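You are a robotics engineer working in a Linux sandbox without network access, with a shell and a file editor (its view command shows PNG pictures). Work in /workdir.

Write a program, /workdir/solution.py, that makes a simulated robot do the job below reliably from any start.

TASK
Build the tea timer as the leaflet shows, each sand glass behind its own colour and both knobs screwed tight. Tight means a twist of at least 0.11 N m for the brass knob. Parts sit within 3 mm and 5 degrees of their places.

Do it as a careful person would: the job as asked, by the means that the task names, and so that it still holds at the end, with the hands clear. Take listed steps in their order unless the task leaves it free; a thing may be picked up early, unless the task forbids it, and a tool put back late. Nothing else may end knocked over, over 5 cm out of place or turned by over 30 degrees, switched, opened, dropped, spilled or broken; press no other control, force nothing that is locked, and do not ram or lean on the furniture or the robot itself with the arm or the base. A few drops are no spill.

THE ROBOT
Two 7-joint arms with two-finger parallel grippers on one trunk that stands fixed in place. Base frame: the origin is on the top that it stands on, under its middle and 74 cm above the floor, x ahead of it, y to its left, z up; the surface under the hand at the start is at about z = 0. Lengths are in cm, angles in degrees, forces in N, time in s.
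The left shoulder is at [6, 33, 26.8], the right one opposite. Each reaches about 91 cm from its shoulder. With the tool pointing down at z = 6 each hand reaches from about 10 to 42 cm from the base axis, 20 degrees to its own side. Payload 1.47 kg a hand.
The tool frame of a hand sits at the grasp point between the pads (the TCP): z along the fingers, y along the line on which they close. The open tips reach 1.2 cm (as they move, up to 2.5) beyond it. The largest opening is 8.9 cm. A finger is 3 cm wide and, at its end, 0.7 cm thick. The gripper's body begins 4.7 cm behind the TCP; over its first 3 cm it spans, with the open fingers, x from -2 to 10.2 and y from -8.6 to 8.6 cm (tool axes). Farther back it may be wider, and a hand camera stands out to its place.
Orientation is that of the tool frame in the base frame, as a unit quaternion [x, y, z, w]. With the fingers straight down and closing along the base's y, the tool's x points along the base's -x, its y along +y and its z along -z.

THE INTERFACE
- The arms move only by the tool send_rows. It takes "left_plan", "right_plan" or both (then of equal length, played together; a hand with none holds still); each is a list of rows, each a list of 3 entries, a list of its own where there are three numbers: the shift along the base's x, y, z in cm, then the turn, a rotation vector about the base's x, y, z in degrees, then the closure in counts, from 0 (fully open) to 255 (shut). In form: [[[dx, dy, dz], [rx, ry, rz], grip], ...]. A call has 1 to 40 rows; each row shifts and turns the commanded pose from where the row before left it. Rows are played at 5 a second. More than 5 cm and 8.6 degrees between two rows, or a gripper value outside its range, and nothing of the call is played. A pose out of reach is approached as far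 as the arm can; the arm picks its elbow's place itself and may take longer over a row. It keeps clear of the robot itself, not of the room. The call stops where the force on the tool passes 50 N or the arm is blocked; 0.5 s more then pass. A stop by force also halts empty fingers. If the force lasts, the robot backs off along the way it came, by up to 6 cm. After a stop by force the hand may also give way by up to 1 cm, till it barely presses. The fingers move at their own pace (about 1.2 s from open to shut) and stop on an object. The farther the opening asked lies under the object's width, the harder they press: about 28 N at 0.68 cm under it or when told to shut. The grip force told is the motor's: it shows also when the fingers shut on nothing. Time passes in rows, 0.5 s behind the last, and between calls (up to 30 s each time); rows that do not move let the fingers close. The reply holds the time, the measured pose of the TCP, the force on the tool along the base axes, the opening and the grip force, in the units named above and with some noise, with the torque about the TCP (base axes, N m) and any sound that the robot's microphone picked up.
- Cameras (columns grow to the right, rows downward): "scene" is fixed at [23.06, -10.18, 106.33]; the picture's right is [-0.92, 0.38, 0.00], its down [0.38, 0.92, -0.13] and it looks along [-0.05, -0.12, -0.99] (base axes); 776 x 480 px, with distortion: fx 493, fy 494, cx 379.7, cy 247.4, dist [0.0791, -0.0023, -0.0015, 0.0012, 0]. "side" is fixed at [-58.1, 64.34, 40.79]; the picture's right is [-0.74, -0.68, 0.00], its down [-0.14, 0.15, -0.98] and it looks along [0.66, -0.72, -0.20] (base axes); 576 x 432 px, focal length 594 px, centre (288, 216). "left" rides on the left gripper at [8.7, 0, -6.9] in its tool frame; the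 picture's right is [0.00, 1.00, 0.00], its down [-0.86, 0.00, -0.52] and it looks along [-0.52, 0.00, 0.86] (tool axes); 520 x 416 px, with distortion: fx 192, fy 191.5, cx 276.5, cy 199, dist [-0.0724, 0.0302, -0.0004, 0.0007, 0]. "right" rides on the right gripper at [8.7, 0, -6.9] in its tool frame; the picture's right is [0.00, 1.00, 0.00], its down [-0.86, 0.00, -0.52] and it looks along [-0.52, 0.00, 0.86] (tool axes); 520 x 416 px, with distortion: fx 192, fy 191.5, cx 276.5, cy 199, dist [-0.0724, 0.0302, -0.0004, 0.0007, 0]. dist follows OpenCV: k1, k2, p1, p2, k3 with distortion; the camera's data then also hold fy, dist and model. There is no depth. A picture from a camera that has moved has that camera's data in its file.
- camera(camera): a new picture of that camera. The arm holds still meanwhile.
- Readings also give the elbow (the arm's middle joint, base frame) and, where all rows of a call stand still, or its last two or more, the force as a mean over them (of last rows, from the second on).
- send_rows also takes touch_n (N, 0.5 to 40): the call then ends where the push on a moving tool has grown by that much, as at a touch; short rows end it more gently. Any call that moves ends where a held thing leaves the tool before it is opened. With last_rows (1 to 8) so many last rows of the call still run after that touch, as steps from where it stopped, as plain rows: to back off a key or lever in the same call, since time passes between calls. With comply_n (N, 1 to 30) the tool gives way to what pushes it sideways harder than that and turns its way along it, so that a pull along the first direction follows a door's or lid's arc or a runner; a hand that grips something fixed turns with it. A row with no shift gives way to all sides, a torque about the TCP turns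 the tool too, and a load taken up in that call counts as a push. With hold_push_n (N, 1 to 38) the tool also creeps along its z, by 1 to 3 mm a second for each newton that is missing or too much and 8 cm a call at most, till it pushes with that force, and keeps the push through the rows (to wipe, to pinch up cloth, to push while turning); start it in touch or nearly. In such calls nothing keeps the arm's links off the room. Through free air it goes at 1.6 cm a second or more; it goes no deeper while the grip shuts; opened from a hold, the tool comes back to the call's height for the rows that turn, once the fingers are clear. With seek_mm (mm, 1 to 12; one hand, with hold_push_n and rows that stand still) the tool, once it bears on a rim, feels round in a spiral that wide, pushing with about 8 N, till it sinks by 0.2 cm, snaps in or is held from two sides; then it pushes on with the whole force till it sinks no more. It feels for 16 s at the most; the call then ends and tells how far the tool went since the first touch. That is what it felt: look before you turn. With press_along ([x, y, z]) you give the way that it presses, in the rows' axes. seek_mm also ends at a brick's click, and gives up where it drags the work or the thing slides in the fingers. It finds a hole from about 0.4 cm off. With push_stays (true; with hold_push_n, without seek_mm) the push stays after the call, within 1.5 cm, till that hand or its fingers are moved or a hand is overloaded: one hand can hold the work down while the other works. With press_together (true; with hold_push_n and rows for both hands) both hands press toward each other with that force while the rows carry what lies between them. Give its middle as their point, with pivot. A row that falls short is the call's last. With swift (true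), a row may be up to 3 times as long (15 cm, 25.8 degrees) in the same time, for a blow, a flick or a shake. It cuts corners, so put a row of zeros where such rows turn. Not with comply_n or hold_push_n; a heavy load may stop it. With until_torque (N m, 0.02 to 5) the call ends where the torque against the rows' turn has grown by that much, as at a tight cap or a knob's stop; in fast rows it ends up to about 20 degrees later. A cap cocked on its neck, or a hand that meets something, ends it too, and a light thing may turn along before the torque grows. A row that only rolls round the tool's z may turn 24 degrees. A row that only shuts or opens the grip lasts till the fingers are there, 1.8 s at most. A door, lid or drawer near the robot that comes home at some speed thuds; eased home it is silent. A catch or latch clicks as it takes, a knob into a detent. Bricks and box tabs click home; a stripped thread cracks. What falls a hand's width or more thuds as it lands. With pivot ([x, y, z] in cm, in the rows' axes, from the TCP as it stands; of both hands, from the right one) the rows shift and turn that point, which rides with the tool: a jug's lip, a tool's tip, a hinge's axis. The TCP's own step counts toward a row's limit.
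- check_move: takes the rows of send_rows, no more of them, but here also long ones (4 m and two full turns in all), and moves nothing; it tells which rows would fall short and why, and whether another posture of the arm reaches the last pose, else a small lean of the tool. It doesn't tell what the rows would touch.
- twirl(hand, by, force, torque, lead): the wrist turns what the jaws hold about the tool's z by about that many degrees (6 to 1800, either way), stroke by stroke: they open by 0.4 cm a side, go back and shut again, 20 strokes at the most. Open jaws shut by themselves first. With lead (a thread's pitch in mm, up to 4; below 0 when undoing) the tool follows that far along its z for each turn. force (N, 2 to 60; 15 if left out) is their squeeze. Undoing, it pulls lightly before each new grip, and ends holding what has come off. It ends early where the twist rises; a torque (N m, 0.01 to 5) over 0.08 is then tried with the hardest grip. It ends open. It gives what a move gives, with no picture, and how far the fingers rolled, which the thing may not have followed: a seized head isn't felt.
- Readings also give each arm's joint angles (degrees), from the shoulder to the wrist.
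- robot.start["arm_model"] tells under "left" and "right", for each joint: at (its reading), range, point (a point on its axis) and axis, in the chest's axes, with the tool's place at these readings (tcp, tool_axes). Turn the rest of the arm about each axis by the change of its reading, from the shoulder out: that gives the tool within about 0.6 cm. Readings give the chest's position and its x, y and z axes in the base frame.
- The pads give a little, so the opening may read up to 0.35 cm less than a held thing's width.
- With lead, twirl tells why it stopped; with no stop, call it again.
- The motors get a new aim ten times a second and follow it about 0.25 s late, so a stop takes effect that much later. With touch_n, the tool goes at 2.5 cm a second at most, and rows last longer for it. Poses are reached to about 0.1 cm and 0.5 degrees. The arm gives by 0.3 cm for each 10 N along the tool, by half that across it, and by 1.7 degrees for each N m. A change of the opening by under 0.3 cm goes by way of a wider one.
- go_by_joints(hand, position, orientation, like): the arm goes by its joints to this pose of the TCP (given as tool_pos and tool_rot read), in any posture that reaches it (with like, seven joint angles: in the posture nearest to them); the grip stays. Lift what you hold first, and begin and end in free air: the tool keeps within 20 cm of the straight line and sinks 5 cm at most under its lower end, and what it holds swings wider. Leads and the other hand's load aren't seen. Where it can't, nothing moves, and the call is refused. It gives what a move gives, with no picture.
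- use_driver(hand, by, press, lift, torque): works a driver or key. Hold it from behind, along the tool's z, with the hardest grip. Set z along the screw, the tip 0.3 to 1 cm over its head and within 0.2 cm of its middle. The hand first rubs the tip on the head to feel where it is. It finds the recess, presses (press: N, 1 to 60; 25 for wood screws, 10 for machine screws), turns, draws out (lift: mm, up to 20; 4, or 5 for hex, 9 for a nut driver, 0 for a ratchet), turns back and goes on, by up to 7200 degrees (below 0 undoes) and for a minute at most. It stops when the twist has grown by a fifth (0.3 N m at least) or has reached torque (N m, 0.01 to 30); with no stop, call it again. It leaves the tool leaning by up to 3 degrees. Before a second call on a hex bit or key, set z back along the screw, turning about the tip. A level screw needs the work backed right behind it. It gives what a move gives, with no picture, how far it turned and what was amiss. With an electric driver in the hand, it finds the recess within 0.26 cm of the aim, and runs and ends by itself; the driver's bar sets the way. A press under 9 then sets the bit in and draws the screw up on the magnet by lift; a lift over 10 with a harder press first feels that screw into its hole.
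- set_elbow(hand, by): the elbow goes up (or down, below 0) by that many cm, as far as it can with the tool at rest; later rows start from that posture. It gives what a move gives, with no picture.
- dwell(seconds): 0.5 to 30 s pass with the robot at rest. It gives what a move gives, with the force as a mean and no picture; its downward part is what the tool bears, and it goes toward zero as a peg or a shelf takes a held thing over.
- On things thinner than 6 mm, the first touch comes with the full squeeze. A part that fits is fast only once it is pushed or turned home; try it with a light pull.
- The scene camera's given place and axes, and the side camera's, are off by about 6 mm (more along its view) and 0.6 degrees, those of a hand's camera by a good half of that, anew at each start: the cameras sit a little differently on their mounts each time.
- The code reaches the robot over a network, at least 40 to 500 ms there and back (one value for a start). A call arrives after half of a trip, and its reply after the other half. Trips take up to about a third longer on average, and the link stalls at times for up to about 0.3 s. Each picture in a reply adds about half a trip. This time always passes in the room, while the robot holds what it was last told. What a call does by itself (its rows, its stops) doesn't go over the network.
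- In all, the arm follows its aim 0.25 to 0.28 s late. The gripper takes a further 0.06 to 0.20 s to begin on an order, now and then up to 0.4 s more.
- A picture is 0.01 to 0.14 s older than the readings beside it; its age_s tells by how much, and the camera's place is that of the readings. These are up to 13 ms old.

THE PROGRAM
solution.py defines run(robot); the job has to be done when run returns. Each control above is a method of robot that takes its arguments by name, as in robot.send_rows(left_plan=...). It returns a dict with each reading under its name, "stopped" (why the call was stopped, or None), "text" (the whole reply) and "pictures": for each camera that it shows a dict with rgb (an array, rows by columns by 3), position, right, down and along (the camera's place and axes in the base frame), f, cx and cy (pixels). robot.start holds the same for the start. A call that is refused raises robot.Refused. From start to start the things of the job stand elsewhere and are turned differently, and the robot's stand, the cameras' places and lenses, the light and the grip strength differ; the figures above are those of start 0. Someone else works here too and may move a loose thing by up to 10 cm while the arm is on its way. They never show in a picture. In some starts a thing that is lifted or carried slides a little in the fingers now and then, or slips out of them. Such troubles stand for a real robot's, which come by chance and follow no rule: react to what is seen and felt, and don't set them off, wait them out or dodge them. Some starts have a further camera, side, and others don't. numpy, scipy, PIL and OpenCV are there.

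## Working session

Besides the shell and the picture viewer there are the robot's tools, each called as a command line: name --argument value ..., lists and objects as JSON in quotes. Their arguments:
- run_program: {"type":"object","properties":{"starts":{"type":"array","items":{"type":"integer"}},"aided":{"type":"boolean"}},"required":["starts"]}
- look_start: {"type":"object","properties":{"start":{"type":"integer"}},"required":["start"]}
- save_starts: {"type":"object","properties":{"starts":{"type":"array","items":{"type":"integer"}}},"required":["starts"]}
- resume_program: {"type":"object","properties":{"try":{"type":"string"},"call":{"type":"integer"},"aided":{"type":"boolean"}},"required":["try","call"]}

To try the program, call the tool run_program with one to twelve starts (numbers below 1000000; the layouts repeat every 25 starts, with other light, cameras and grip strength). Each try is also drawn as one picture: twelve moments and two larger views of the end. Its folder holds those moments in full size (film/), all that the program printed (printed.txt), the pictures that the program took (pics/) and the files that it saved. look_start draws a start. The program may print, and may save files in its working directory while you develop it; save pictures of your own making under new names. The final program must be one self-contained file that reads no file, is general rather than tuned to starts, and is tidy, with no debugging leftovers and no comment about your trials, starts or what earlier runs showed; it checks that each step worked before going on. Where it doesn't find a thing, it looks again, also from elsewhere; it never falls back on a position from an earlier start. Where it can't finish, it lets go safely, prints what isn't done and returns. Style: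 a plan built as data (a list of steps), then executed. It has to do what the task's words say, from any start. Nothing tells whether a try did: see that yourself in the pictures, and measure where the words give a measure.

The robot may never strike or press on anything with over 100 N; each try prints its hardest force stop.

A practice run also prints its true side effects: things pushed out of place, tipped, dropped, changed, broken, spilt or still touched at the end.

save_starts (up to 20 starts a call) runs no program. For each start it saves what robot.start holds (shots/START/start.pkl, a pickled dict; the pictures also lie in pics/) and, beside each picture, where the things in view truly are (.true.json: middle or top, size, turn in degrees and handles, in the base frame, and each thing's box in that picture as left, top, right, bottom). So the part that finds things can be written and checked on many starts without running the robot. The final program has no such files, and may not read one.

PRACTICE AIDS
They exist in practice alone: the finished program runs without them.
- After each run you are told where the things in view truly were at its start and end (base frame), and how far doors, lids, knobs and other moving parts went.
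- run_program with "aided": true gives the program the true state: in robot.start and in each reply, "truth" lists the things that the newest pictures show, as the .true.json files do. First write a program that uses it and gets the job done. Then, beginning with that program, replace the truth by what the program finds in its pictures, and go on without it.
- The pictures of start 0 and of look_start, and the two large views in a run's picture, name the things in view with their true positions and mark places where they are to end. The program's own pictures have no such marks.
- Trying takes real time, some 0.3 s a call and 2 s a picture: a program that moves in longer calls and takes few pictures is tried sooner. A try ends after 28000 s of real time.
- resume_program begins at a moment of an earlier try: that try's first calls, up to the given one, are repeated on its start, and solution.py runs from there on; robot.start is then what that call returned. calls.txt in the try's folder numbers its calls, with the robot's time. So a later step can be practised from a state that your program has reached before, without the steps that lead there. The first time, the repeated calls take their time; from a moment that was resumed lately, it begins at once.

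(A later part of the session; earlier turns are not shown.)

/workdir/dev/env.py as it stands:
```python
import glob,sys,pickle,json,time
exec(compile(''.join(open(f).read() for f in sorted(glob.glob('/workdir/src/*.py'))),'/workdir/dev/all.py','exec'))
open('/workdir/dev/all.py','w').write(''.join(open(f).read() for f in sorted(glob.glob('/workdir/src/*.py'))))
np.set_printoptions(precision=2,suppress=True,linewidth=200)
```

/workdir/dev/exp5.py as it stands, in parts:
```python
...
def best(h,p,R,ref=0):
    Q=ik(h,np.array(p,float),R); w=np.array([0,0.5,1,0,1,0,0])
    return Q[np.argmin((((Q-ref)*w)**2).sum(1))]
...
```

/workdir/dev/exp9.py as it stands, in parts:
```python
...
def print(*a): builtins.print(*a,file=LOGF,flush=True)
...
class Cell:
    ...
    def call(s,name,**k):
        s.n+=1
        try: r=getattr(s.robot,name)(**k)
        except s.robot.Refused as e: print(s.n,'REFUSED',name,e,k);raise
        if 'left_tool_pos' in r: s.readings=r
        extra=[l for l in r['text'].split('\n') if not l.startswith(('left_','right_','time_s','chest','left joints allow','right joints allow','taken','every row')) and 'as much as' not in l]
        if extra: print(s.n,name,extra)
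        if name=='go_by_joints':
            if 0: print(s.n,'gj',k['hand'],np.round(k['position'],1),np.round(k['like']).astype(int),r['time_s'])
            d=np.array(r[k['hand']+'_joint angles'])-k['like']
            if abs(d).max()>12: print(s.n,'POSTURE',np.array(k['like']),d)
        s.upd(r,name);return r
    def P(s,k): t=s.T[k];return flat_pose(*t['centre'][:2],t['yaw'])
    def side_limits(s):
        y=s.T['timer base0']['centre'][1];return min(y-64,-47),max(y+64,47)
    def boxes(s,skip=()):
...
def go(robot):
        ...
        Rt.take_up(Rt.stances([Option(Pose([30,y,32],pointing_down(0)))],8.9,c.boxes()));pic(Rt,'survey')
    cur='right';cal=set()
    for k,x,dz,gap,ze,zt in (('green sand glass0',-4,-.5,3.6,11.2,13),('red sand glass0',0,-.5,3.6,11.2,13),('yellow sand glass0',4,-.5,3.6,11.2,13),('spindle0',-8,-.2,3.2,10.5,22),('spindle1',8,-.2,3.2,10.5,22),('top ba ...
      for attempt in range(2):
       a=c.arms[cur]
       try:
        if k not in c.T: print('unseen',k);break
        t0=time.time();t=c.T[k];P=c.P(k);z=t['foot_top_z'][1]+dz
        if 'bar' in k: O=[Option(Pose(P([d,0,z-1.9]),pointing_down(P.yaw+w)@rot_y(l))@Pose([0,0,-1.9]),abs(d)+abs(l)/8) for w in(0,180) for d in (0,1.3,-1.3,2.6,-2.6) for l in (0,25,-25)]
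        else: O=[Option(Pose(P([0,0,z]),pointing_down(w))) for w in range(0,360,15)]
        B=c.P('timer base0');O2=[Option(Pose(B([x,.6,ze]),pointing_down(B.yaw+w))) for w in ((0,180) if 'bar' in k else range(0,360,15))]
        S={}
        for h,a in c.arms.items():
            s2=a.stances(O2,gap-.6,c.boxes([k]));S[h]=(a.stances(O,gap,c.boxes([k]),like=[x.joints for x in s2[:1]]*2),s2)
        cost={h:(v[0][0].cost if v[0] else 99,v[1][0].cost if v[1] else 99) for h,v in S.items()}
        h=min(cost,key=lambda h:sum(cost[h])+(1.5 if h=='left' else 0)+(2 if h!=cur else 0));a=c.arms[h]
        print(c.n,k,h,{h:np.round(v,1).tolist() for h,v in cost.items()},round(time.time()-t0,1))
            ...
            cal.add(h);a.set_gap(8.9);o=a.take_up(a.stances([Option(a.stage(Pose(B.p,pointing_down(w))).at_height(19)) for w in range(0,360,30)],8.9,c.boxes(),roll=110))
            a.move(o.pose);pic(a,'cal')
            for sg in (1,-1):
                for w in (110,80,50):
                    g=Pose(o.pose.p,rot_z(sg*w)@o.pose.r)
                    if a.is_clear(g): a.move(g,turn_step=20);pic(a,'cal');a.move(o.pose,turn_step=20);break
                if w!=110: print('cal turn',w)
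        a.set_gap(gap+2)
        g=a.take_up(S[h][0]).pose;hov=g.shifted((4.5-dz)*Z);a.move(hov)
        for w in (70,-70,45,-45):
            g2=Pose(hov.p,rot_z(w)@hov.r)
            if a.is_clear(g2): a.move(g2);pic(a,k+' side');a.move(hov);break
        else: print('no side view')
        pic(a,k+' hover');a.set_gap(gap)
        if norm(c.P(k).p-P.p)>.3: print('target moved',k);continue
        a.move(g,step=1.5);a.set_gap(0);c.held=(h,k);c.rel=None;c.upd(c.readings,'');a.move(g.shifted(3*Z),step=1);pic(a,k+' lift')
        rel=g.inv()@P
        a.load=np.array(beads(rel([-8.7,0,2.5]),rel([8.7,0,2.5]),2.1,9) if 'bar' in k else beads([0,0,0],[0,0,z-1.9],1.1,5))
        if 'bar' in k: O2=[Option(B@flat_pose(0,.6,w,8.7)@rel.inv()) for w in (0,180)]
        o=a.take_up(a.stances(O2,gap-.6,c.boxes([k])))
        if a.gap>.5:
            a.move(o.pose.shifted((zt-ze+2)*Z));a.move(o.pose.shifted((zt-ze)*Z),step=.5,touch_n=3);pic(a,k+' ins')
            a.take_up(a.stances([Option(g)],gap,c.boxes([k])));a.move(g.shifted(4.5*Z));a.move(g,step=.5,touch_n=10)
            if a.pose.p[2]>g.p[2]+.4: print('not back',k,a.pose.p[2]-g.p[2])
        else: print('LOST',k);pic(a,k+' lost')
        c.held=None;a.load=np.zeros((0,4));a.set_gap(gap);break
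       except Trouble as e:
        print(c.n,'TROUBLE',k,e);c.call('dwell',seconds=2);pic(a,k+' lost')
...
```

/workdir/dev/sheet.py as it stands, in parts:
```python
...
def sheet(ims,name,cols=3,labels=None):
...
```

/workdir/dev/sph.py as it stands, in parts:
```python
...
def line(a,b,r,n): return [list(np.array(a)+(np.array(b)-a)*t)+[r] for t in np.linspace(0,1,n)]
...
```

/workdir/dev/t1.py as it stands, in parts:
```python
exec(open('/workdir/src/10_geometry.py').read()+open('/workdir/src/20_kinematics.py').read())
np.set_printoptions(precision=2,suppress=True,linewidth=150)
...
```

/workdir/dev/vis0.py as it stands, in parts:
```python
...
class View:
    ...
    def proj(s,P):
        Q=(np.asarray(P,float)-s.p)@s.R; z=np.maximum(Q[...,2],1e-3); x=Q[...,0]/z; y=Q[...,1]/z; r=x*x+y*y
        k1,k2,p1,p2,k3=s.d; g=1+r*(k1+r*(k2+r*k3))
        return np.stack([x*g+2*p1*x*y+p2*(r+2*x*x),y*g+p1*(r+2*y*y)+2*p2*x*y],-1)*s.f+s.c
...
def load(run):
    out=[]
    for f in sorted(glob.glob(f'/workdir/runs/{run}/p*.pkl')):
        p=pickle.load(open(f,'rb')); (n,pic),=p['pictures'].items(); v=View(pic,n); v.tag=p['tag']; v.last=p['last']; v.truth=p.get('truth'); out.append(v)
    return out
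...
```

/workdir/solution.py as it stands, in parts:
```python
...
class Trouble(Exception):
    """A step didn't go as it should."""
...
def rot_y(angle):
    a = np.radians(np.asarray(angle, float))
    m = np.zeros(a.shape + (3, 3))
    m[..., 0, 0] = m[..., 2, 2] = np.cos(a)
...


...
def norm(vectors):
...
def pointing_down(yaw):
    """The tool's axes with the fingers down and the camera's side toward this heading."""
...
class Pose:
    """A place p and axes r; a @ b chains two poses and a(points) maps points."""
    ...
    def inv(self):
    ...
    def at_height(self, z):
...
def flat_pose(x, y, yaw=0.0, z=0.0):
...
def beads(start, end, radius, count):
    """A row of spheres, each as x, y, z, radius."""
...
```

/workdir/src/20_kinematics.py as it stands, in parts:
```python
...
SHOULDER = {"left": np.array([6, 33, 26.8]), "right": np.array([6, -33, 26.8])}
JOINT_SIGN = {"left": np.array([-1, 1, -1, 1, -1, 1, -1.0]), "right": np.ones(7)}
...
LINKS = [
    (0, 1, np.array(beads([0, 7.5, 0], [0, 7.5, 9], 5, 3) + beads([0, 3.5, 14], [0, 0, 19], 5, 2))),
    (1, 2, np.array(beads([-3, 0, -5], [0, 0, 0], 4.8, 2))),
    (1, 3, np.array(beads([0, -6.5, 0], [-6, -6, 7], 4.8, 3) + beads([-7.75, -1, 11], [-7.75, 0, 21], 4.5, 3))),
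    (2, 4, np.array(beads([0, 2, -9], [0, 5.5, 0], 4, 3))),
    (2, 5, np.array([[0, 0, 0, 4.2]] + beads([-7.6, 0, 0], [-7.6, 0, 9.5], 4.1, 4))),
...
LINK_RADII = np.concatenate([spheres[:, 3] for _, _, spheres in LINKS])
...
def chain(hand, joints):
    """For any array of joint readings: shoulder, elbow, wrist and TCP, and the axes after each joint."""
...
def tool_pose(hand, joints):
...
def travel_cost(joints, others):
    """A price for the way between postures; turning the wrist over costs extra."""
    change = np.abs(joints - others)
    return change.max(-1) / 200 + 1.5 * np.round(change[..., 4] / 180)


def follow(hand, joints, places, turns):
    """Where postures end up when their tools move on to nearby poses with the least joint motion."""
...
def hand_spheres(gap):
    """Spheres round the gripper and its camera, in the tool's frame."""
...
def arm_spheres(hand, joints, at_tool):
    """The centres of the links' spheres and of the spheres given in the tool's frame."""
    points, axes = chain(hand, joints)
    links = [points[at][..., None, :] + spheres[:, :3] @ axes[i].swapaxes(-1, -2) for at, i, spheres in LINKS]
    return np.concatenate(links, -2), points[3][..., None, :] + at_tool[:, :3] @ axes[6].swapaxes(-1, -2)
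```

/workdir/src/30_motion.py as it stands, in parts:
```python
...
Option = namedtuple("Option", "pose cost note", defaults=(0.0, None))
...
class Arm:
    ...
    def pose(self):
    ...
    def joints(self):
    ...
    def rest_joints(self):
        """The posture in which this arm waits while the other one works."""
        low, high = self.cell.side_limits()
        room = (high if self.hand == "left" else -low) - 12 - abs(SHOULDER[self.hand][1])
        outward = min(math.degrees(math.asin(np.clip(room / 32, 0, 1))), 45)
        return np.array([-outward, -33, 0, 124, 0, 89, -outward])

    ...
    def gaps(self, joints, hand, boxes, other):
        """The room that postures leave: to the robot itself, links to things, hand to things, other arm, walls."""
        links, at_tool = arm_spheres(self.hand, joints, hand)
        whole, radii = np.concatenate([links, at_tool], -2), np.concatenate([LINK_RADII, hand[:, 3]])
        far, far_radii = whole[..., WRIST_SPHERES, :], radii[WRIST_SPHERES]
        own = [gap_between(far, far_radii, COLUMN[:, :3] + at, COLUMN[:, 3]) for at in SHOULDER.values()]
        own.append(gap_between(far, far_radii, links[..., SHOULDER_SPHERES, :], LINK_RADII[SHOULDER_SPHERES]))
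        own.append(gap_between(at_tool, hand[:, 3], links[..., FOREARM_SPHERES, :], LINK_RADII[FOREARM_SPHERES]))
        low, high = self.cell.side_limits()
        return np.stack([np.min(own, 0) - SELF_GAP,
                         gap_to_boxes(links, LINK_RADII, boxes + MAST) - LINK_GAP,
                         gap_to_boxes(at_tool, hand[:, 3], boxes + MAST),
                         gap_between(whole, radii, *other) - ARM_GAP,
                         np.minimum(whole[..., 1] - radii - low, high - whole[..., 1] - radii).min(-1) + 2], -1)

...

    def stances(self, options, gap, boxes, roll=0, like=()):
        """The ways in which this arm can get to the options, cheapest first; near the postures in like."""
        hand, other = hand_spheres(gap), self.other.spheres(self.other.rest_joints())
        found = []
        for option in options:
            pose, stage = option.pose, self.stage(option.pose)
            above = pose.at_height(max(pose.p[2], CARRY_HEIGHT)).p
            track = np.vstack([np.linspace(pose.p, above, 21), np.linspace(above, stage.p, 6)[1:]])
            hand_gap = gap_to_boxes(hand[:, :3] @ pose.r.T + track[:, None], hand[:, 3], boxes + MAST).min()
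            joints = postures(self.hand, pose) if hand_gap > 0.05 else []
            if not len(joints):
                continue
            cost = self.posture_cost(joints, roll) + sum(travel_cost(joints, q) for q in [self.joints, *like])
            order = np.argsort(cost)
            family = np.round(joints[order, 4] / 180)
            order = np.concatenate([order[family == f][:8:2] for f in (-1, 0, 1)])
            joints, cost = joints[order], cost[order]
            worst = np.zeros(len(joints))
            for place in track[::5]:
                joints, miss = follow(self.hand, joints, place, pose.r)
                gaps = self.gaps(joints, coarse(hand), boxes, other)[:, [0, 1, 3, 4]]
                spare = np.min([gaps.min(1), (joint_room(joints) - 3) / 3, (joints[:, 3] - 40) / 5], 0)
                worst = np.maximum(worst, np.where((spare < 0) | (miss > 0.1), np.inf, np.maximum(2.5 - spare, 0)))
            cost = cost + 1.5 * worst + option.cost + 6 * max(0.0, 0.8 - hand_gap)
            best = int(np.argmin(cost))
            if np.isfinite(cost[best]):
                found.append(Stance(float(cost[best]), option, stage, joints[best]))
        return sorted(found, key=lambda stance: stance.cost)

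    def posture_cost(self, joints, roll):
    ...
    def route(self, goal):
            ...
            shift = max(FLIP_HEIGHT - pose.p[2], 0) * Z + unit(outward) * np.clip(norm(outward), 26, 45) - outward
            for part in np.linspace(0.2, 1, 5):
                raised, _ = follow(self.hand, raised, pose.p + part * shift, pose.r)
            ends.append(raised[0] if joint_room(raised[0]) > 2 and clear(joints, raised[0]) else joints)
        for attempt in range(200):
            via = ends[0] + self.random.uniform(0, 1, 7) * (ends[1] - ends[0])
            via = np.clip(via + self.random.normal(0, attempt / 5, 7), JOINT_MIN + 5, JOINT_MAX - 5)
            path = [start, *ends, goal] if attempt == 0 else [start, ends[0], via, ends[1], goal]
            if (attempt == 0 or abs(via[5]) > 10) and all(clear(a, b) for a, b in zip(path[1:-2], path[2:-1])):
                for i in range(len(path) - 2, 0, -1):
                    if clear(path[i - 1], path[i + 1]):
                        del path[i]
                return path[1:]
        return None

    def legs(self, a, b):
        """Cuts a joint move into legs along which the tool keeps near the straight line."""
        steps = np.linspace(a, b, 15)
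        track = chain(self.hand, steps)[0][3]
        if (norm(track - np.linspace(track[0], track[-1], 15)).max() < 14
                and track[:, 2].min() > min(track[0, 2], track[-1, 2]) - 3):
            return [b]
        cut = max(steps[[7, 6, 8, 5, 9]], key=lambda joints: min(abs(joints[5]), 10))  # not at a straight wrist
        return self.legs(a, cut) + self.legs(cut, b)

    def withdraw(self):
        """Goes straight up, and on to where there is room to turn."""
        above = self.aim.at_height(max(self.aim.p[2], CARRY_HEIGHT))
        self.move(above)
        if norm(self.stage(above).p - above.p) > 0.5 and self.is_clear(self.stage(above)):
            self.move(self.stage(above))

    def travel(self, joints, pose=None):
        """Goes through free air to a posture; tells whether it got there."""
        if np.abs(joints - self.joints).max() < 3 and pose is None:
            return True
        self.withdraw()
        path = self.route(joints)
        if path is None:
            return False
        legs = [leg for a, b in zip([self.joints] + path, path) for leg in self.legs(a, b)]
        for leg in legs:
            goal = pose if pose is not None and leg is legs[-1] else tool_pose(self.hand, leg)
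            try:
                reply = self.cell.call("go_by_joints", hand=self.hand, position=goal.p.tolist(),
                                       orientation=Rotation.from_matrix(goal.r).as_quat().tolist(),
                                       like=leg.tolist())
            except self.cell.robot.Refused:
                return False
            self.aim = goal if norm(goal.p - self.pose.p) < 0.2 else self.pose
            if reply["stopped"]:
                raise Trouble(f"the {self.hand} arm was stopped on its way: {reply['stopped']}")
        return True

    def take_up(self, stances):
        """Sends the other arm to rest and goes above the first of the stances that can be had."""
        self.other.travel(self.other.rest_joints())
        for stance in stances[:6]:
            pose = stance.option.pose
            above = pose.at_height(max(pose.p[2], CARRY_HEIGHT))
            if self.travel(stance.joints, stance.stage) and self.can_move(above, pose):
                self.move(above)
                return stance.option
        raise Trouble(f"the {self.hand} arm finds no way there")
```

```bash
cd /workdir; for d in runs/014*; do echo $d; sed -E "s/([0-9]+\.[0-9])[0-9]+/\1/g; s/'left'/L/; s/'right'/R/" $d/log.txt | cut -c1-210 | head -30; done
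```

```text
runs/014_start27
1 send_rows ['head pan, tilt: [28.0, 67.5]']
2 send_rows ['head pan, tilt: [28.0, 67.5]']
3 go_by_joints ['head pan, tilt: [28.0, 67.5]']
4 go_by_joints ['head pan, tilt: [28.0, 67.5]']
8 go_by_joints ['head pan, tilt: [28.0, 67.5]']
10 send_rows ['head pan, tilt: [28.0, 67.5]']
13 send_rows ['head pan, tilt: [28.0, 67.5]']
14 go_by_joints ['head pan, tilt: [28.0, 67.5]']
16 go_by_joints ['head pan, tilt: [28.0, 67.5]']
17 green sand glass0 left {L: [7.6, 3.6], R: [99.0, 1.1]} 3.4
18 go_by_joints ['head pan, tilt: [28.0, 67.5]']
19 go_by_joints ['head pan, tilt: [28.0, 67.5]']
21 send_rows ['head pan, tilt: [28.0, 67.5]']
22 send_rows ['head pan, tilt: [28.0, 67.5]']
25 send_rows ['head pan, tilt: [28.0, 67.5]']
27 send_rows ['head pan, tilt: [28.0, 67.5]']
29 send_rows ['head pan, tilt: [28.0, 67.5]']
31 send_rows ['head pan, tilt: [28.0, 67.5]']
32 send_rows ['head pan, tilt: [28.0, 67.5]']
33 send_rows ['head pan, tilt: [28.0, 67.5]']
35 send_rows ['head pan, tilt: [28.0, 67.5]']
36 go_by_joints ['head pan, tilt: [28.0, 67.5]']
37 go_by_joints ['head pan, tilt: [28.0, 67.5]']
38 go_by_joints ['head pan, tilt: [28.0, 67.5]']
39 check_move ["left hand would fall short: row 2 (row 2: the arm would meet the robot's body; short by 15.3 cm and 0.0 degrees; another posture of the arm reaches the last pose)"]
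40 go_by_joints ['head pan, tilt: [28.0, 67.5]']
41 check_move ["left hand would fall short: row 1, 2 (row 1: the arm would meet the robot's body; short by 0.9 cm and 0.0 degrees; another posture of the arm reaches the last pose)"]
42 go_by_joints ['head pan, tilt: [28.0, 67.5]']
43 check_move ["left hand would fall short: row 2 (row 2: the arm would meet the robot's body; short by 10.8 cm and 0.0 degrees; another posture of the arm reaches the last pose)"]
44 go_by_joints ['head pan, tilt: [28.0, 67.5]']
runs/014_start32
16 green sand glass0 right {L: [8.1, 0.5], R: [3.6, 0.2]} 2.7
35 check_move ['right hand would fall short: row 2 (row 2: the arm would meet the other arm; short by 15.3 cm and 0.0 degrees; no clear posture reaches the last pose from here; it does with the tool turned by [
37 check_move ['right hand would fall short: row 2 (row 2: the arm would meet the other arm; short by 15.3 cm and 0.0 degrees; no clear posture reaches the last pose from here; it does with the tool turned by [
39 check_move ['right hand would fall short: row 1, 2 (row 1: the arm would meet the other arm; short by 3.0 cm and 0.0 degrees; no clear posture reaches the last pose from here; it does with the tool turned by
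41 check_move ['right hand would fall short: row 2 (row 2: the arm would meet the other arm; short by 15.2 cm and 0.0 degrees; no clear posture reaches the last pose from here; it does with the tool turned by [
43 check_move ['right hand would fall short: row 1, 2 (row 1: the arm would meet the other arm; short by 3.3 cm and 0.0 degrees; no clear posture reaches the last pose from here; it does with the tool turned by
45 check_move ['right hand would fall short: row 2 (row 2: the arm would meet the other arm; short by 14.1 cm and 0.0 degrees; no clear posture reaches the last pose from here; it does with the tool turned by [
45 TROUBLE green sand glass0 the right arm finds no way there
47 red sand glass0 right {L: [0.8, 0.5], R: [1.4, 0.5]} 2.5
79 yellow sand glass0 left {L: [8.1, 0.5], R: [99.0, 0.3]} 2.6
120 REFUSED go_by_joints it found no way there; nothing moved {'hand': L, 'position': [48.5, 4.6, 51.0], 'orientation': [0.1, 0.7, -0.0, 0.6], 'like': [18.3, -29.4, 11.8, 130.1, -74.1, 12.7, -104.1]}
121 REFUSED go_by_joints it found no way there; nothing moved {'hand': L, 'position': [48.5, 4.6, 51.0], 'orientation': [0.0, 0.7, -0.1, 0.6], 'like': [18.3, -29.4, 11.8, 130.1, -74.1, 12.7, -87.0]}
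122 REFUSED go_by_joints it found no way there; nothing moved {'hand': L, 'position': [48.5, 4.6, 51.0], 'orientation': [0.2, 0.7, 0.0, 0.6], 'like': [18.3, -29.4, 11.8, 130.1, -74.1, 12.7, -121.2]}
123 REFUSED go_by_joints it found no way there; nothing moved {'hand': L, 'position': [49.0, 5.0, 50.6], 'orientation': [-0.0, 0.7, -0.1, 0.5], 'like': [14.6, -29.2, 14.6, 130.1, -72.4, 12.6, -80.2]}
124 REFUSED go_by_joints it found no way there; nothing moved {'hand': L, 'position': [49.0, 5.0, 50.6], 'orientation': [-0.3, 0.6, -0.4, 0.4], 'like': [14.6, -29.2, 14.6, 130.1, -72.4, 12.6, -28.7]}
125 REFUSED go_by_joints it found no way there; nothing moved {'hand': L, 'position': [49.0, 5.0, 50.6], 'orientation': [0.3, 0.7, 0.1, 0.6], 'like': [14.6, -29.2, 14.6, 130.1, -72.4, 12.6, -131.6]}
125 TROUBLE yellow sand glass0 the left arm finds no way there
runs/014_start38
17 green sand glass0 right {L: [0.4, 99.0], R: [4.8, 3.6]} 4.0
53 REFUSED go_by_joints it found no way there; nothing moved {'hand': R, 'position': [35.9, 12.7, 50.0], 'orientation': [-0.2, 0.7, 0.4, 0.4], 'like': [93.0, -20.1, -20.6, 120.3, 93.6, -12.4, 110.7]}
56 REFUSED go_by_joints it found no way there; nothing moved {'hand': R, 'position': [40.7, 6.7, 46.0], 'orientation': [-0.5, 0.6, 0.1, 0.5], 'like': [95.1, -22.8, -27.8, 121.4, 106.0, -18.9, 37.0]}
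57 REFUSED go_by_joints it found no way there; nothing moved {'hand': R, 'position': [40.7, 6.7, 46.0], 'orientation': [0.6, -0.5, -0.0, -0.5], 'like': [95.1, -22.8, -27.8, 121.4, 106.0, -18.9, 22.0]}
58 REFUSED go_by_joints it found no way there; nothing moved {'hand': R, 'position': [40.3, 6.9, 46.3], 'orientation': [0.5, -0.5, -0.0, -0.5], 'like': [96.8, -23.6, -28.6, 121.5, 105.2, -19.2, 30.7]}
59 REFUSED go_by_joints it found no way there; nothing moved {'hand': R, 'position': [40.3, 6.9, 46.3], 'orientation': [-0.1, 0.8, 0.4, 0.4], 'like': [96.8, -23.6, -28.6, 121.5, 105.2, -19.2, 105.7]}
60 REFUSED go_by_joints it found no way there; nothing moved {'hand': R, 'position': [40.3, 6.9, 46.3], 'orientation': [0.6, -0.4, -0.0, -0.5], 'like': [96.8, -23.6, -28.6, 121.5, 105.2, -19.2, 15.7]}
60 TROUBLE green sand glass0 the right arm finds no way there
runs/014_start39
17 green sand glass0 right {L: [0.3, 99.0], R: [4.9, 3.6]} 4.0
54 REFUSED go_by_joints it found no way there; nothing moved {'hand': R, 'position': [47.0, -2.8, 43.8], 'orientation': [-0.3, 0.7, 0.1, 0.5], 'like': [92.6, -23.0, -33.6, 118.0, 115.1, -30.3, 48.2]}
55 REFUSED go_by_joints it found no way there; nothing moved {'hand': R, 'position': [47.0, -2.8, 44.0], 'orientation': [0.6, -0.4, 0.1, -0.5], 'like': [90.9, -22.7, -32.4, 117.9, 116.0, -29.7, -12.2]}
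56 REFUSED go_by_joints it found no way there; nothing moved {'hand': R, 'position': [47.0, -2.8, 44.0], 'orientation': [0.7, -0.4, 0.2, -0.4], 'like': [90.9, -22.7, -32.4, 117.9, 116.0, -29.7, -27.2]}
57 REFUSED go_by_joints it found no way there; nothing moved {'hand': R, 'position': [47.0, -2.8, 44.0], 'orientation': [0.7, -0.2, 0.2, -0.4], 'like': [90.9, -22.7, -32.4, 117.9, 116.0, -29.7, -42.2]}
58 REFUSED go_by_joints it found no way there; nothing moved {'hand': R, 'position': [47.0, -2.8, 44.0], 'orientation': [-0.1, 0.8, 0.2, 0.4], 'like': [90.9, -22.7, -32.4, 117.9, 116.0, -29.7, 77.7]}
59 REFUSED go_by_joints it found no way there; nothing moved {'hand': R, 'position': [47.0, -2.8, 44.0], 'orientation': [-0.2, 0.8, 0.1, 0.5], 'like': [90.9, -22.7, -32.4, 117.9, 116.0, -29.7, 62.7]}
59 TROUBLE green sand glass0 the right arm finds no way there
```

```bash
cd /workdir && grep -v "head pan, tilt: \[28.0, 67.5\]'\]$" runs/014_start27/log.txt | sed -E "s/([0-9]+\.[0-9])[0-9]+/\1/g; s/'left'/L/; s/'right'/R/" | cut -c1-170 | sed -n 5,40p; grep -i -E "stopped|leant" runs/014_start27/log.txt | cut -c1-300; python - <<'EOF'
exec(open('/workdir/dev/env.py').read())
import sys;sys.path.insert(0,'dev')
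from vis0 import View,load;from sheet import *
ims=[]
for s in (6,10,27,20):
    d=pickle.load(open(f'shots/{s}/start.pkl','rb'));v=View(d['pictures']['scene']);im=v.rgb.copy()
    for h in SHOULDER:
        l,t=arm_spheres(h,np.array(d[h+'_joint angles']),hand_spheres(8))
        for c,r in zip(l,LINK_RADII):
            uv=v.proj(c);rr=v.f[0]*r/((c-v.p)@v.R[:,2])
            if abs(uv).max()<2000 and rr>0: cv2.circle(im,tuple(uv.astype(int)),int(rr),(255,0,0) if h=='left' else (0,0,255),1)
    ims.append(im)
sheet(ims,'s1',2)
EOF
```

```text
45 check_move ["left hand would fall short: row 2 (row 2: the arm would meet the robot's body; short by 13.3 cm and 0.0 degrees; another posture of the arm reaches the la
47 check_move ["left hand would fall short: row 2 (row 2: the arm would meet the robot's body; short by 11.2 cm and 0.0 degrees; another posture of the arm reaches the la
47 TROUBLE green sand glass0 the left arm finds no way there
49 red sand glass0 left {L: [2.2, 1.6], R: [99.0, 2.7]} 2.0
81 yellow sand glass0 left {L: [2.6, 1.6], R: [99.0, 4.2]} 1.8
117 spindle0 right {L: [3.9, 1.9], R: [1.3, 0.4]} 2.6
171 spindle1 left {L: [4.9, 3.5], R: [0.8, 99.0]} 2.6
179 go_by_joints ['head pan, tilt: [28.0, 67.5]', 'stops so far: 1, the hardest at 50 N', 'stopped (left hand): the force on the tool passed its limit at 50 N (the readin
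179 POSTURE [ 15.5  -7.5 -18.1 103.6 -70.   15.  -79.2] [-18.3  -8.4   4.5   6.3  20.3  22.7   9.6]
179 TROUBLE spindle1 the left arm was stopped on its way: stopped (left hand): the force on the tool passed its limit at 50 N (the readings are from after the stop); the 
180 dwell ['head pan, tilt: [28.0, 67.5]', 'stops so far: 1, the hardest at 50 N']
181 top bar0 left {L: [99.0, 3.5], R: [16.2, 99.0]} 0.4
181 brass knob0 left {L: [3.6, 0.3], R: [3.5, 0.4]} 2.2
182 send_rows ['head pan, tilt: [28.0, 67.5]', 'stops so far: 1, the hardest at 50 N']
183 go_by_joints ['head pan, tilt: [28.0, 67.5]', 'stops so far: 2, the hardest at 50 N', 'stopped (left hand): the force on the tool passed its limit at 50 N (the readin
183 POSTURE [ 20.3 -22.3   1.4 120.3 -20.7  57.5 -74.4] [-19.8   3.9 -13.6  -8.5 -22.3 -16.8   2.4]
183 TROUBLE brass knob0 the left arm was stopped on its way: stopped (left hand): the force on the tool passed its limit at 50 N (the readings are from after the stop); t
184 dwell ['head pan, tilt: [28.0, 67.5]', 'stops so far: 2, the hardest at 50 N']
185 brass knob1 left {L: [99.0, 3.3], R: [8.5, 99.0]} 2.1
end
179 go_by_joints ['head pan, tilt: [28.0, 67.5]', 'stops so far: 1, the hardest at 50 N', 'stopped (left hand): the force on the tool passed its limit at 50 N (the readings are from after the stop); the commanded pose is now the measured one']
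179 TROUBLE spindle1 the left arm was stopped on its way: stopped (left hand): the force on the tool passed its limit at 50 N (the readings are from after the stop); the commanded pose is now the measured one
183 go_by_joints ['head pan, tilt: [28.0, 67.5]', 'stops so far: 2, the hardest at 50 N', 'stopped (left hand): the force on the tool passed its limit at 50 N (the readings are from after the stop); the commanded pose is now the measured one']
183 TROUBLE brass knob0 the left arm was stopped on its way: stopped (left hand): the force on the tool passed its limit at 50 N (the readings are from after the stop); the commanded pose is now the measured one
```

View /workdir/pics/s1.png

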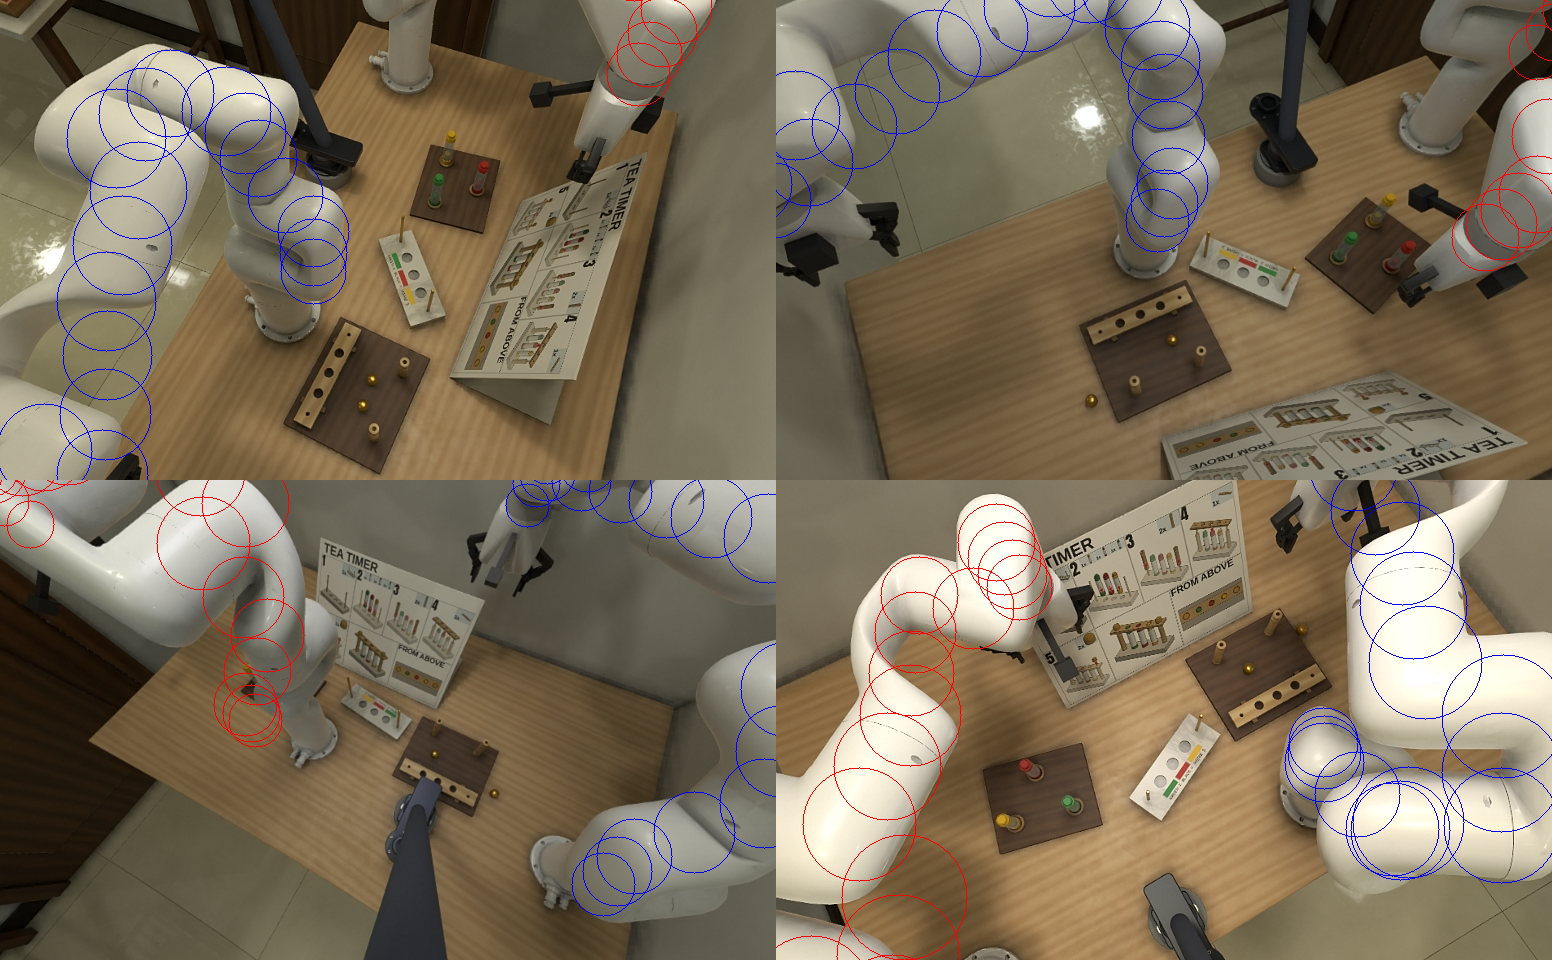

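```bash
cd /workdir && python - <<'EOF'
def sub(f,a,b):
    s=open(f).read();assert a in s,(f,a);open(f,'w').write(s.replace(a,b))
f='src/20_kinematics.py'
sub(f,'''    links = [points[at][..., None, :] + spheres[:, :3] @ axes[i].swapaxes(-1, -2) for at, i, spheres in LINKS]
''','''    mirror = [1, JOINT_SIGN[hand][0], 1]
    links = [points[at][..., None, :] + (spheres[:, :3] * mirror) @ axes[i].swapaxes(-1, -2)
             for at, i, spheres in LINKS]
''')
sub(f,"return change.max(-1) / 200 + 1.5 * np.round(change[..., 4] / 180)","return change.max(-1) / 300 + np.round(change[..., 4] / 180)")
f='src/30_motion.py'
sub(f,'''        low, high = self.cell.side_limits()
        room = (high if self.hand == "left" else -low) - 12 - abs(SHOULDER[self.hand][1])
''','''        room = self.cell.walls()[1 if self.hand == "left" else 2] - 12 - abs(SHOULDER[self.hand][1])
''')
sub(f,'''        low, high = self.cell.side_limits()
        return np.stack''','''        walls = self.cell.walls() - whole @ np.array([X, Y, -Y]).T - radii[:, None]
        return np.stack''')
sub(f,"np.minimum(whole[..., 1] - radii - low, high - whole[..., 1] - radii).min(-1) + 2], -1)","walls.min((-1, -2)) + 2], -1)")
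sub(f,"def stances(self, options, gap, boxes, roll=0, like=()):","def stances(self, options, gap, boxes, roll=0, then=None):")
sub(f,"cheapest first; near the postures in like.","cheapest first; then is the posture to follow.")
sub(f,'''            cost = self.posture_cost(joints, roll) + sum(travel_cost(joints, q) for q in [self.joints, *like])
''','''            cost = self.posture_cost(joints, roll) + travel_cost(joints, self.joints)
            if then is not None:
                cost += 4 * np.round(np.abs(joints[:, 4] - then[4]) / 180)
''')
s=open(f).read()
a=s.index("    def legs(self");b=s.index("    def withdraw")
s=s[:a]+'''    def swing(self, goal, pose=None):
        """A straight joint move, cut into legs along which the tool keeps near the straight line."""
        steps = np.linspace(self.joints, goal, 15)
        track = chain(self.hand, steps)[0][3]
        if (norm(track - np.linspace(track[0], track[-1], 15)).max() < 14
                and track[:, 2].min() > min(track[0, 2], track[-1, 2]) - 3):
            end = pose or tool_pose(self.hand, goal)
            try:
                reply = self.cell.call("go_by_joints", hand=self.hand, position=end.p.tolist(), like=goal.tolist(),
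                                       orientation=Rotation.from_matrix(end.r).as_quat().tolist())
            except self.cell.robot.Refused:
                if np.abs(goal - self.joints).max() < 25:
                    return False
            else:
                self.aim = end if norm(end.p - self.pose.p) < 0.2 else self.pose
                if reply["stopped"]:
                    raise Trouble(f"the {self.hand} arm was stopped on its way: {reply['stopped']}")
                return np.abs(goal - self.joints).max() < 30
        return self.swing(steps[7]) and self.swing(goal, pose)

'''+s[b:]
a=s.index("        if path is None:\n            return False");b=s.index("    def take_up")
s=s[:a]+"        return path is not None and all(self.swing(via) for via in path[:-1]) and self.swing(joints, pose)\n\n"+s[b:]
s=s.replace("if (attempt == 0 or abs(via[5]) > 10) and all(","if all(")
open(f,'w').write(s)
f='dev/exp9.py'
sub(f,'''    def side_limits(s):
        y=s.T['timer base0']['centre'][1];return min(y-64,-47),max(y+64,47)''','''    def walls(s):
        y=s.T['timer base0']['centre'][1];return np.array([s.T['tea timer leaflet0']['centre'][0]+12,max(y+64,47),max(64-y,47)])''')
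sub(f,"'taken',","'taken','head pan',")
sub(f,"print(s.n,'REFUSED',name,e,k)","print(s.n,'REFUSED',s.arms[k['hand']].joints.round(),np.round(k['like']))")
s=open(f).read()
a=s.index("        if 'bar' in k: O=[");b=s.index("        cur=h\n")
s=s[:a]+'''        B=c.P('timer base0');P0=P.at_height(t['foot_top_z'][0]);kind=[n for n in('glass','spindle','bar','knob') if n in k][0]
        tip,foot={'glass':(7.35,1.4),'spindle':(6,2.2),'bar':(-.8,10.85),'knob':(.35,11.65)}[kind];G=B@Pose([x,.6,foot])
        grips=[(abs(d)/1.3+abs(l)/7,Pose([d,0,tip+(1.5*abs(np.sin(np.radians(l))) if tip<1 else 0)],pointing_down(0)@rot_y(l))@Pose([0,0,-2.45])) for d in ((0,2.5,-2.5) if kind=='bar' else (0,)) for l in ((0,25,-25) if kind=='bar' else (0,15,-15))]
        W=(0,180) if kind=='bar' else range(0,360,15);best=(99,);bx=c.boxes([k])
        for pen,h,gr in sorted([(gc+(1 if h=='left' else 0)+(2 if h!=cur else 0),h,gr) for gc,gr in grips for h in c.arms],key=lambda e:e[0]):
            if pen+.5>best[0]: break
            a=c.arms[h];o2=[Option(G@flat_pose(0,0,w)@gr) for w in W];s2=a.stances(o2,gap-.6,bx)
            if not s2 or pen+s2[0].cost>best[0]: continue
            s1=a.stances([Option(P0@flat_pose(0,0,w)@gr) for w in W],gap,bx,then=s2[0].joints)
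            if s1 and pen+s1[0].cost+s2[0].cost<best[0]: best=(pen+s1[0].cost+s2[0].cost,h,gr,s1,o2,s2)
        if best[0]>90: print('NO PLAN',k);break
        _,h,gr,s1,O2,s2=best;a=c.arms[h]
        if best[0]>4: print(c.n,k,h,'%.1f'%best[0],gr.p,int(180-gr.tilt),s1[0].joints[4].round(),s2[0].joints[4].round(),round(time.time()-t0,1))
'''+s[b:]
s=s.replace("a.take_up(S[h][0])","a.take_up(s1)").replace("beads([0,0,0],[0,0,z-1.9],1.1,5)","beads(rel([0,0,2]),rel([0,0,z-1.9]),1.1,5)").replace("        if 'bar' in k: O2=[Option(B@flat_pose(0,.6,w,8.7)@rel.inv()) for w in (0,180)]\n","")
open(f,'w').write(s)
EOF
cat src/10* src/20* src/30* dev/exp9.py > solution.py
```

```text
(no output)
```

run_program --starts '[27,32,38,35,29]' --aided true

```text
start 27: the program ran to its end; ended at 407 s after 282 calls; force stops 0; side effects: none; picture: runs/015_start27/film.png
truly, at the start (base frame, cm): timer base middle [20.3, 21.7, 6.3], turned 82.0 degrees; green sand glass middle [11.4, 44.2, 6.0], turned 176.0 degrees; red sand glass middle [19.8, 49.1, 6.0], turned 176.0 degrees; yellow sand glass middle [12.2, 55.1, 6.0], turned 176.0 degrees; top bar middle [10.0, -1.5, 2.5], turned -90.0 degrees; spindle middle [22.0, 4.5, 5.2], turned 180.0 degrees; spindle middle [22.0, -7.5, 5.2], turned 180.0 degrees; brass knob middle [16.5, 2.0, 1.9], turned 180.0 degrees; brass knob middle [14.3, -15.1, 1.0], turned -159.0 degrees; tea timer leaflet middle [38.9, 27.9, 13.3], turned -90.0 degrees; sand glass board middle [15.3, 49.4, 0.9], turned -94.0 degrees; spindle board middle [16.0, -1.5, 1.5], turned -90.0 degrees
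truly, at the end (base frame, cm): timer base middle [20.3, 21.7, 6.3], turned 82.0 degrees; green sand glass middle [11.4, 44.2, 6.0], turned 176.0 degrees; red sand glass middle [19.8, 49.2, 6.0], turned 176.0 degrees; yellow sand glass middle [12.3, 55.2, 6.0], turned 176.0 degrees; top bar middle [10.0, -1.5, 2.5], turned -90.0 degrees; spindle middle [22.0, 4.5, 5.2], turned -175.0 degrees; spindle middle [22.0, -7.5, 5.2], turned -178.0 degrees; brass knob middle [16.5, 2.0, 1.9], turned -180.0 degrees; brass knob middle [14.3, -15.0, 1.0], turned -159.0 degrees; spindle board middle [16.0, -1.5, 1.5], turned -90.0 degrees

start 32: the program ran to its end; ended at 354 s after 302 calls; force stops 0; side effects: none; picture: runs/015_start32/film.png
truly, at the start (base frame, cm): timer base middle [20.8, 7.3, 6.3], turned -166.0 degrees; green sand glass middle [20.1, 23.1, 6.0], turned 165.0 degrees; red sand glass middle [29.3, 26.4, 6.0], turned 165.0 degrees; yellow sand glass middle [22.9, 33.7, 6.0], turned 165.0 degrees; top bar middle [22.2, -24.4, 2.5], turned -101.0 degrees; spindle middle [35.2, -20.8, 5.2], turned 169.0 degrees; spindle middle [32.9, -32.6, 5.2], turned 169.0 degrees; brass knob middle [30.4, -20.4, 1.9], turned -141.0 degrees; brass knob middle [30.2, -26.8, 1.9], turned -111.0 degrees; tea timer leaflet middle [54.4, 5.9, 13.3], turned -95.0 degrees; spindle board middle [28.1, -25.5, 1.5], turned -101.0 degrees; sand glass board middle [24.9, 27.5, 0.9], turned -105.0 degrees
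truly, at the end (base frame, cm): timer base middle [20.8, 7.3, 6.3], turned -166.0 degrees; green sand glass middle [20.2, 23.1, 6.0], turned 165.0 degrees; red sand glass middle [29.2, 26.4, 6.0], turned 165.0 degrees; yellow sand glass middle [22.9, 33.7, 6.0], turned 165.0 degrees; top bar middle [22.2, -24.3, 2.5], turned -101.0 degrees; spindle middle [35.2, -20.8, 5.2], turned 173.0 degrees; spindle middle [33.0, -32.6, 5.2], turned 169.0 degrees; brass knob middle [30.5, -20.6, 1.9], turned -139.0 degrees; brass knob middle [30.3, -26.7, 1.9], turned -111.0 degrees; spindle board middle [28.2, -25.5, 1.5], turned -101.0 degrees; tea timer leaflet middle [54.4, 5.9, 13.3], turned -95.0 degrees

start 38: the program ran to its end; ended at 408 s after 319 calls; force stops 0; side effects: none; picture: runs/015_start38/film.png
truly, at the start (base frame, cm): timer base middle [17.3, -13.3, 6.3], turned 89.0 degrees; green sand glass middle [18.1, 5.2, 6.0], turned -172.0 degrees; red sand glass middle [25.3, 11.8, 6.0], turned -172.0 degrees; yellow sand glass middle [16.6, 16.1, 6.0], turned -172.0 degrees; top bar middle [18.0, -38.7, 2.5], turned -94.0 degrees; spindle middle [30.4, -33.5, 5.2], turned 176.0 degrees; spindle middle [29.6, -45.5, 5.2], turned 176.0 degrees; brass knob middle [23.5, -37.4, 1.9], turned 6.0 degrees; brass knob middle [24.1, -45.6, 1.9], turned 146.0 degrees; tea timer leaflet middle [49.5, -23.6, 13.3], turned -90.0 degrees; sand glass board middle [20.8, 11.1, 0.9], turned -82.0 degrees
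truly, at the end (base frame, cm): timer base middle [17.3, -13.3, 6.3], turned 89.0 degrees; green sand glass middle [18.2, 5.3, 6.0], turned -172.0 degrees; red sand glass middle [25.3, 11.7, 6.0], turned -171.0 degrees; yellow sand glass middle [16.6, 16.2, 6.0], turned -172.0 degrees; top bar middle [18.0, -38.8, 2.5], turned -94.0 degrees; spindle middle [30.5, -33.6, 5.2], turned 177.0 degrees; spindle middle [29.6, -45.4, 5.2], turned 176.0 degrees; brass knob middle [23.6, -37.4, 1.9], turned 6.0 degrees; brass knob middle [24.0, -45.6, 1.9], turned 145.0 degrees; spindle board middle [24.0, -39.1, 1.5], turned -94.0 degrees; tea timer leaflet middle [49.5, -23.6, 13.3], turned -90.0 degrees

start 35: the program ran to its end; ended at 368 s after 318 calls; force stops 0; side effects: none; picture: runs/015_start35/film.png
truly, at the start (base frame, cm): timer base middle [18.5, -18.0, 6.3], turned -140.0 degrees; green sand glass middle [23.4, -0.4, 6.0], turned -160.0 degrees; red sand glass middle [29.1, 7.5, 6.0], turned -160.0 degrees; yellow sand glass middle [19.7, 9.9, 6.0], turned -160.0 degrees; top bar middle [18.6, -39.6, 2.5], turned -90.0 degrees; spindle middle [30.6, -33.7, 5.2], turned 180.0 degrees; spindle middle [30.5, -45.7, 5.2], turned 180.0 degrees; brass knob middle [25.1, -36.2, 1.9], turned 180.0 degrees; brass knob middle [28.7, -53.4, 1.0], turned 94.0 degrees; tea timer leaflet middle [51.8, -25.7, 13.3], turned -98.0 degrees; sand glass board middle [24.8, 5.9, 0.9], turned -70.0 degrees
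truly, at the end (base frame, cm): timer base middle [18.5, -18.0, 6.3], turned -140.0 degrees; green sand glass middle [23.5, -0.5, 6.0], turned -160.0 degrees; red sand glass middle [29.0, 7.4, 6.0], turned -160.0 degrees; yellow sand glass middle [19.6, 9.9, 6.0], turned -160.0 degrees; top bar middle [18.6, -39.8, 2.5], turned -90.0 degrees; spindle middle [30.6, -33.6, 5.2], turned -180.0 degrees; spindle middle [30.5, -45.6, 5.2], turned -178.0 degrees; brass knob middle [25.0, -36.2, 1.9], turned 180.0 degrees; brass knob middle [28.7, -53.4, 1.0], turned 93.0 degrees; spindle board middle [24.6, -39.6, 1.5], turned -90.0 degrees; tea timer leaflet middle [51.8, -25.7, 13.3], turned -98.0 degrees

start 29: the program ran to its end; ended at 420 s after 317 calls; force stops 0; side effects: none; picture: runs/015_start29/film.png
truly, at the start (base frame, cm): timer base middle [23.0, -23.9, 6.3], turned 179.0 degrees; green sand glass middle [17.8, -9.6, 6.0], turned -158.0 degrees; red sand glass middle [23.1, -1.5, 6.0], turned -158.0 degrees; yellow sand glass middle [13.6, 0.5, 6.0], turned -158.0 degrees; top bar middle [18.8, -41.9, 2.5], turned -89.0 degrees; spindle middle [30.7, -35.7, 5.2], turned -179.0 degrees; spindle middle [30.9, -47.7, 5.2], turned -179.0 degrees; brass knob middle [25.3, -38.3, 1.9], turned -179.0 degrees; brass knob middle [29.9, -61.9, 1.0], turned -170.0 degrees; tea timer leaflet middle [49.8, -32.4, 13.3], turned -84.0 degrees; sand glass board middle [18.9, -3.2, 0.9], turned -68.0 degrees
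truly, at the end (base frame, cm): timer base middle [23.0, -23.9, 6.3], turned 179.0 degrees; green sand glass middle [17.7, -9.5, 6.0], turned -160.0 degrees; red sand glass middle [23.1, -1.6, 6.0], turned -149.0 degrees; yellow sand glass middle [13.6, 0.5, 6.0], turned -160.0 degrees; top bar middle [18.8, -41.9, 2.5], turned -89.0 degrees; spindle middle [30.7, -35.7, 5.2], turned -176.0 degrees; spindle middle [30.9, -47.7, 5.2], turned 175.0 degrees; brass knob middle [25.2, -38.2, 1.9], turned -179.0 degrees; brass knob middle [30.0, -61.9, 1.0], turned -168.0 degrees; spindle board middle [24.8, -41.8, 1.5], turned -89.0 degrees; tea timer leaflet middle [49.8, -32.4, 13.3], turned -84.0 degrees
```

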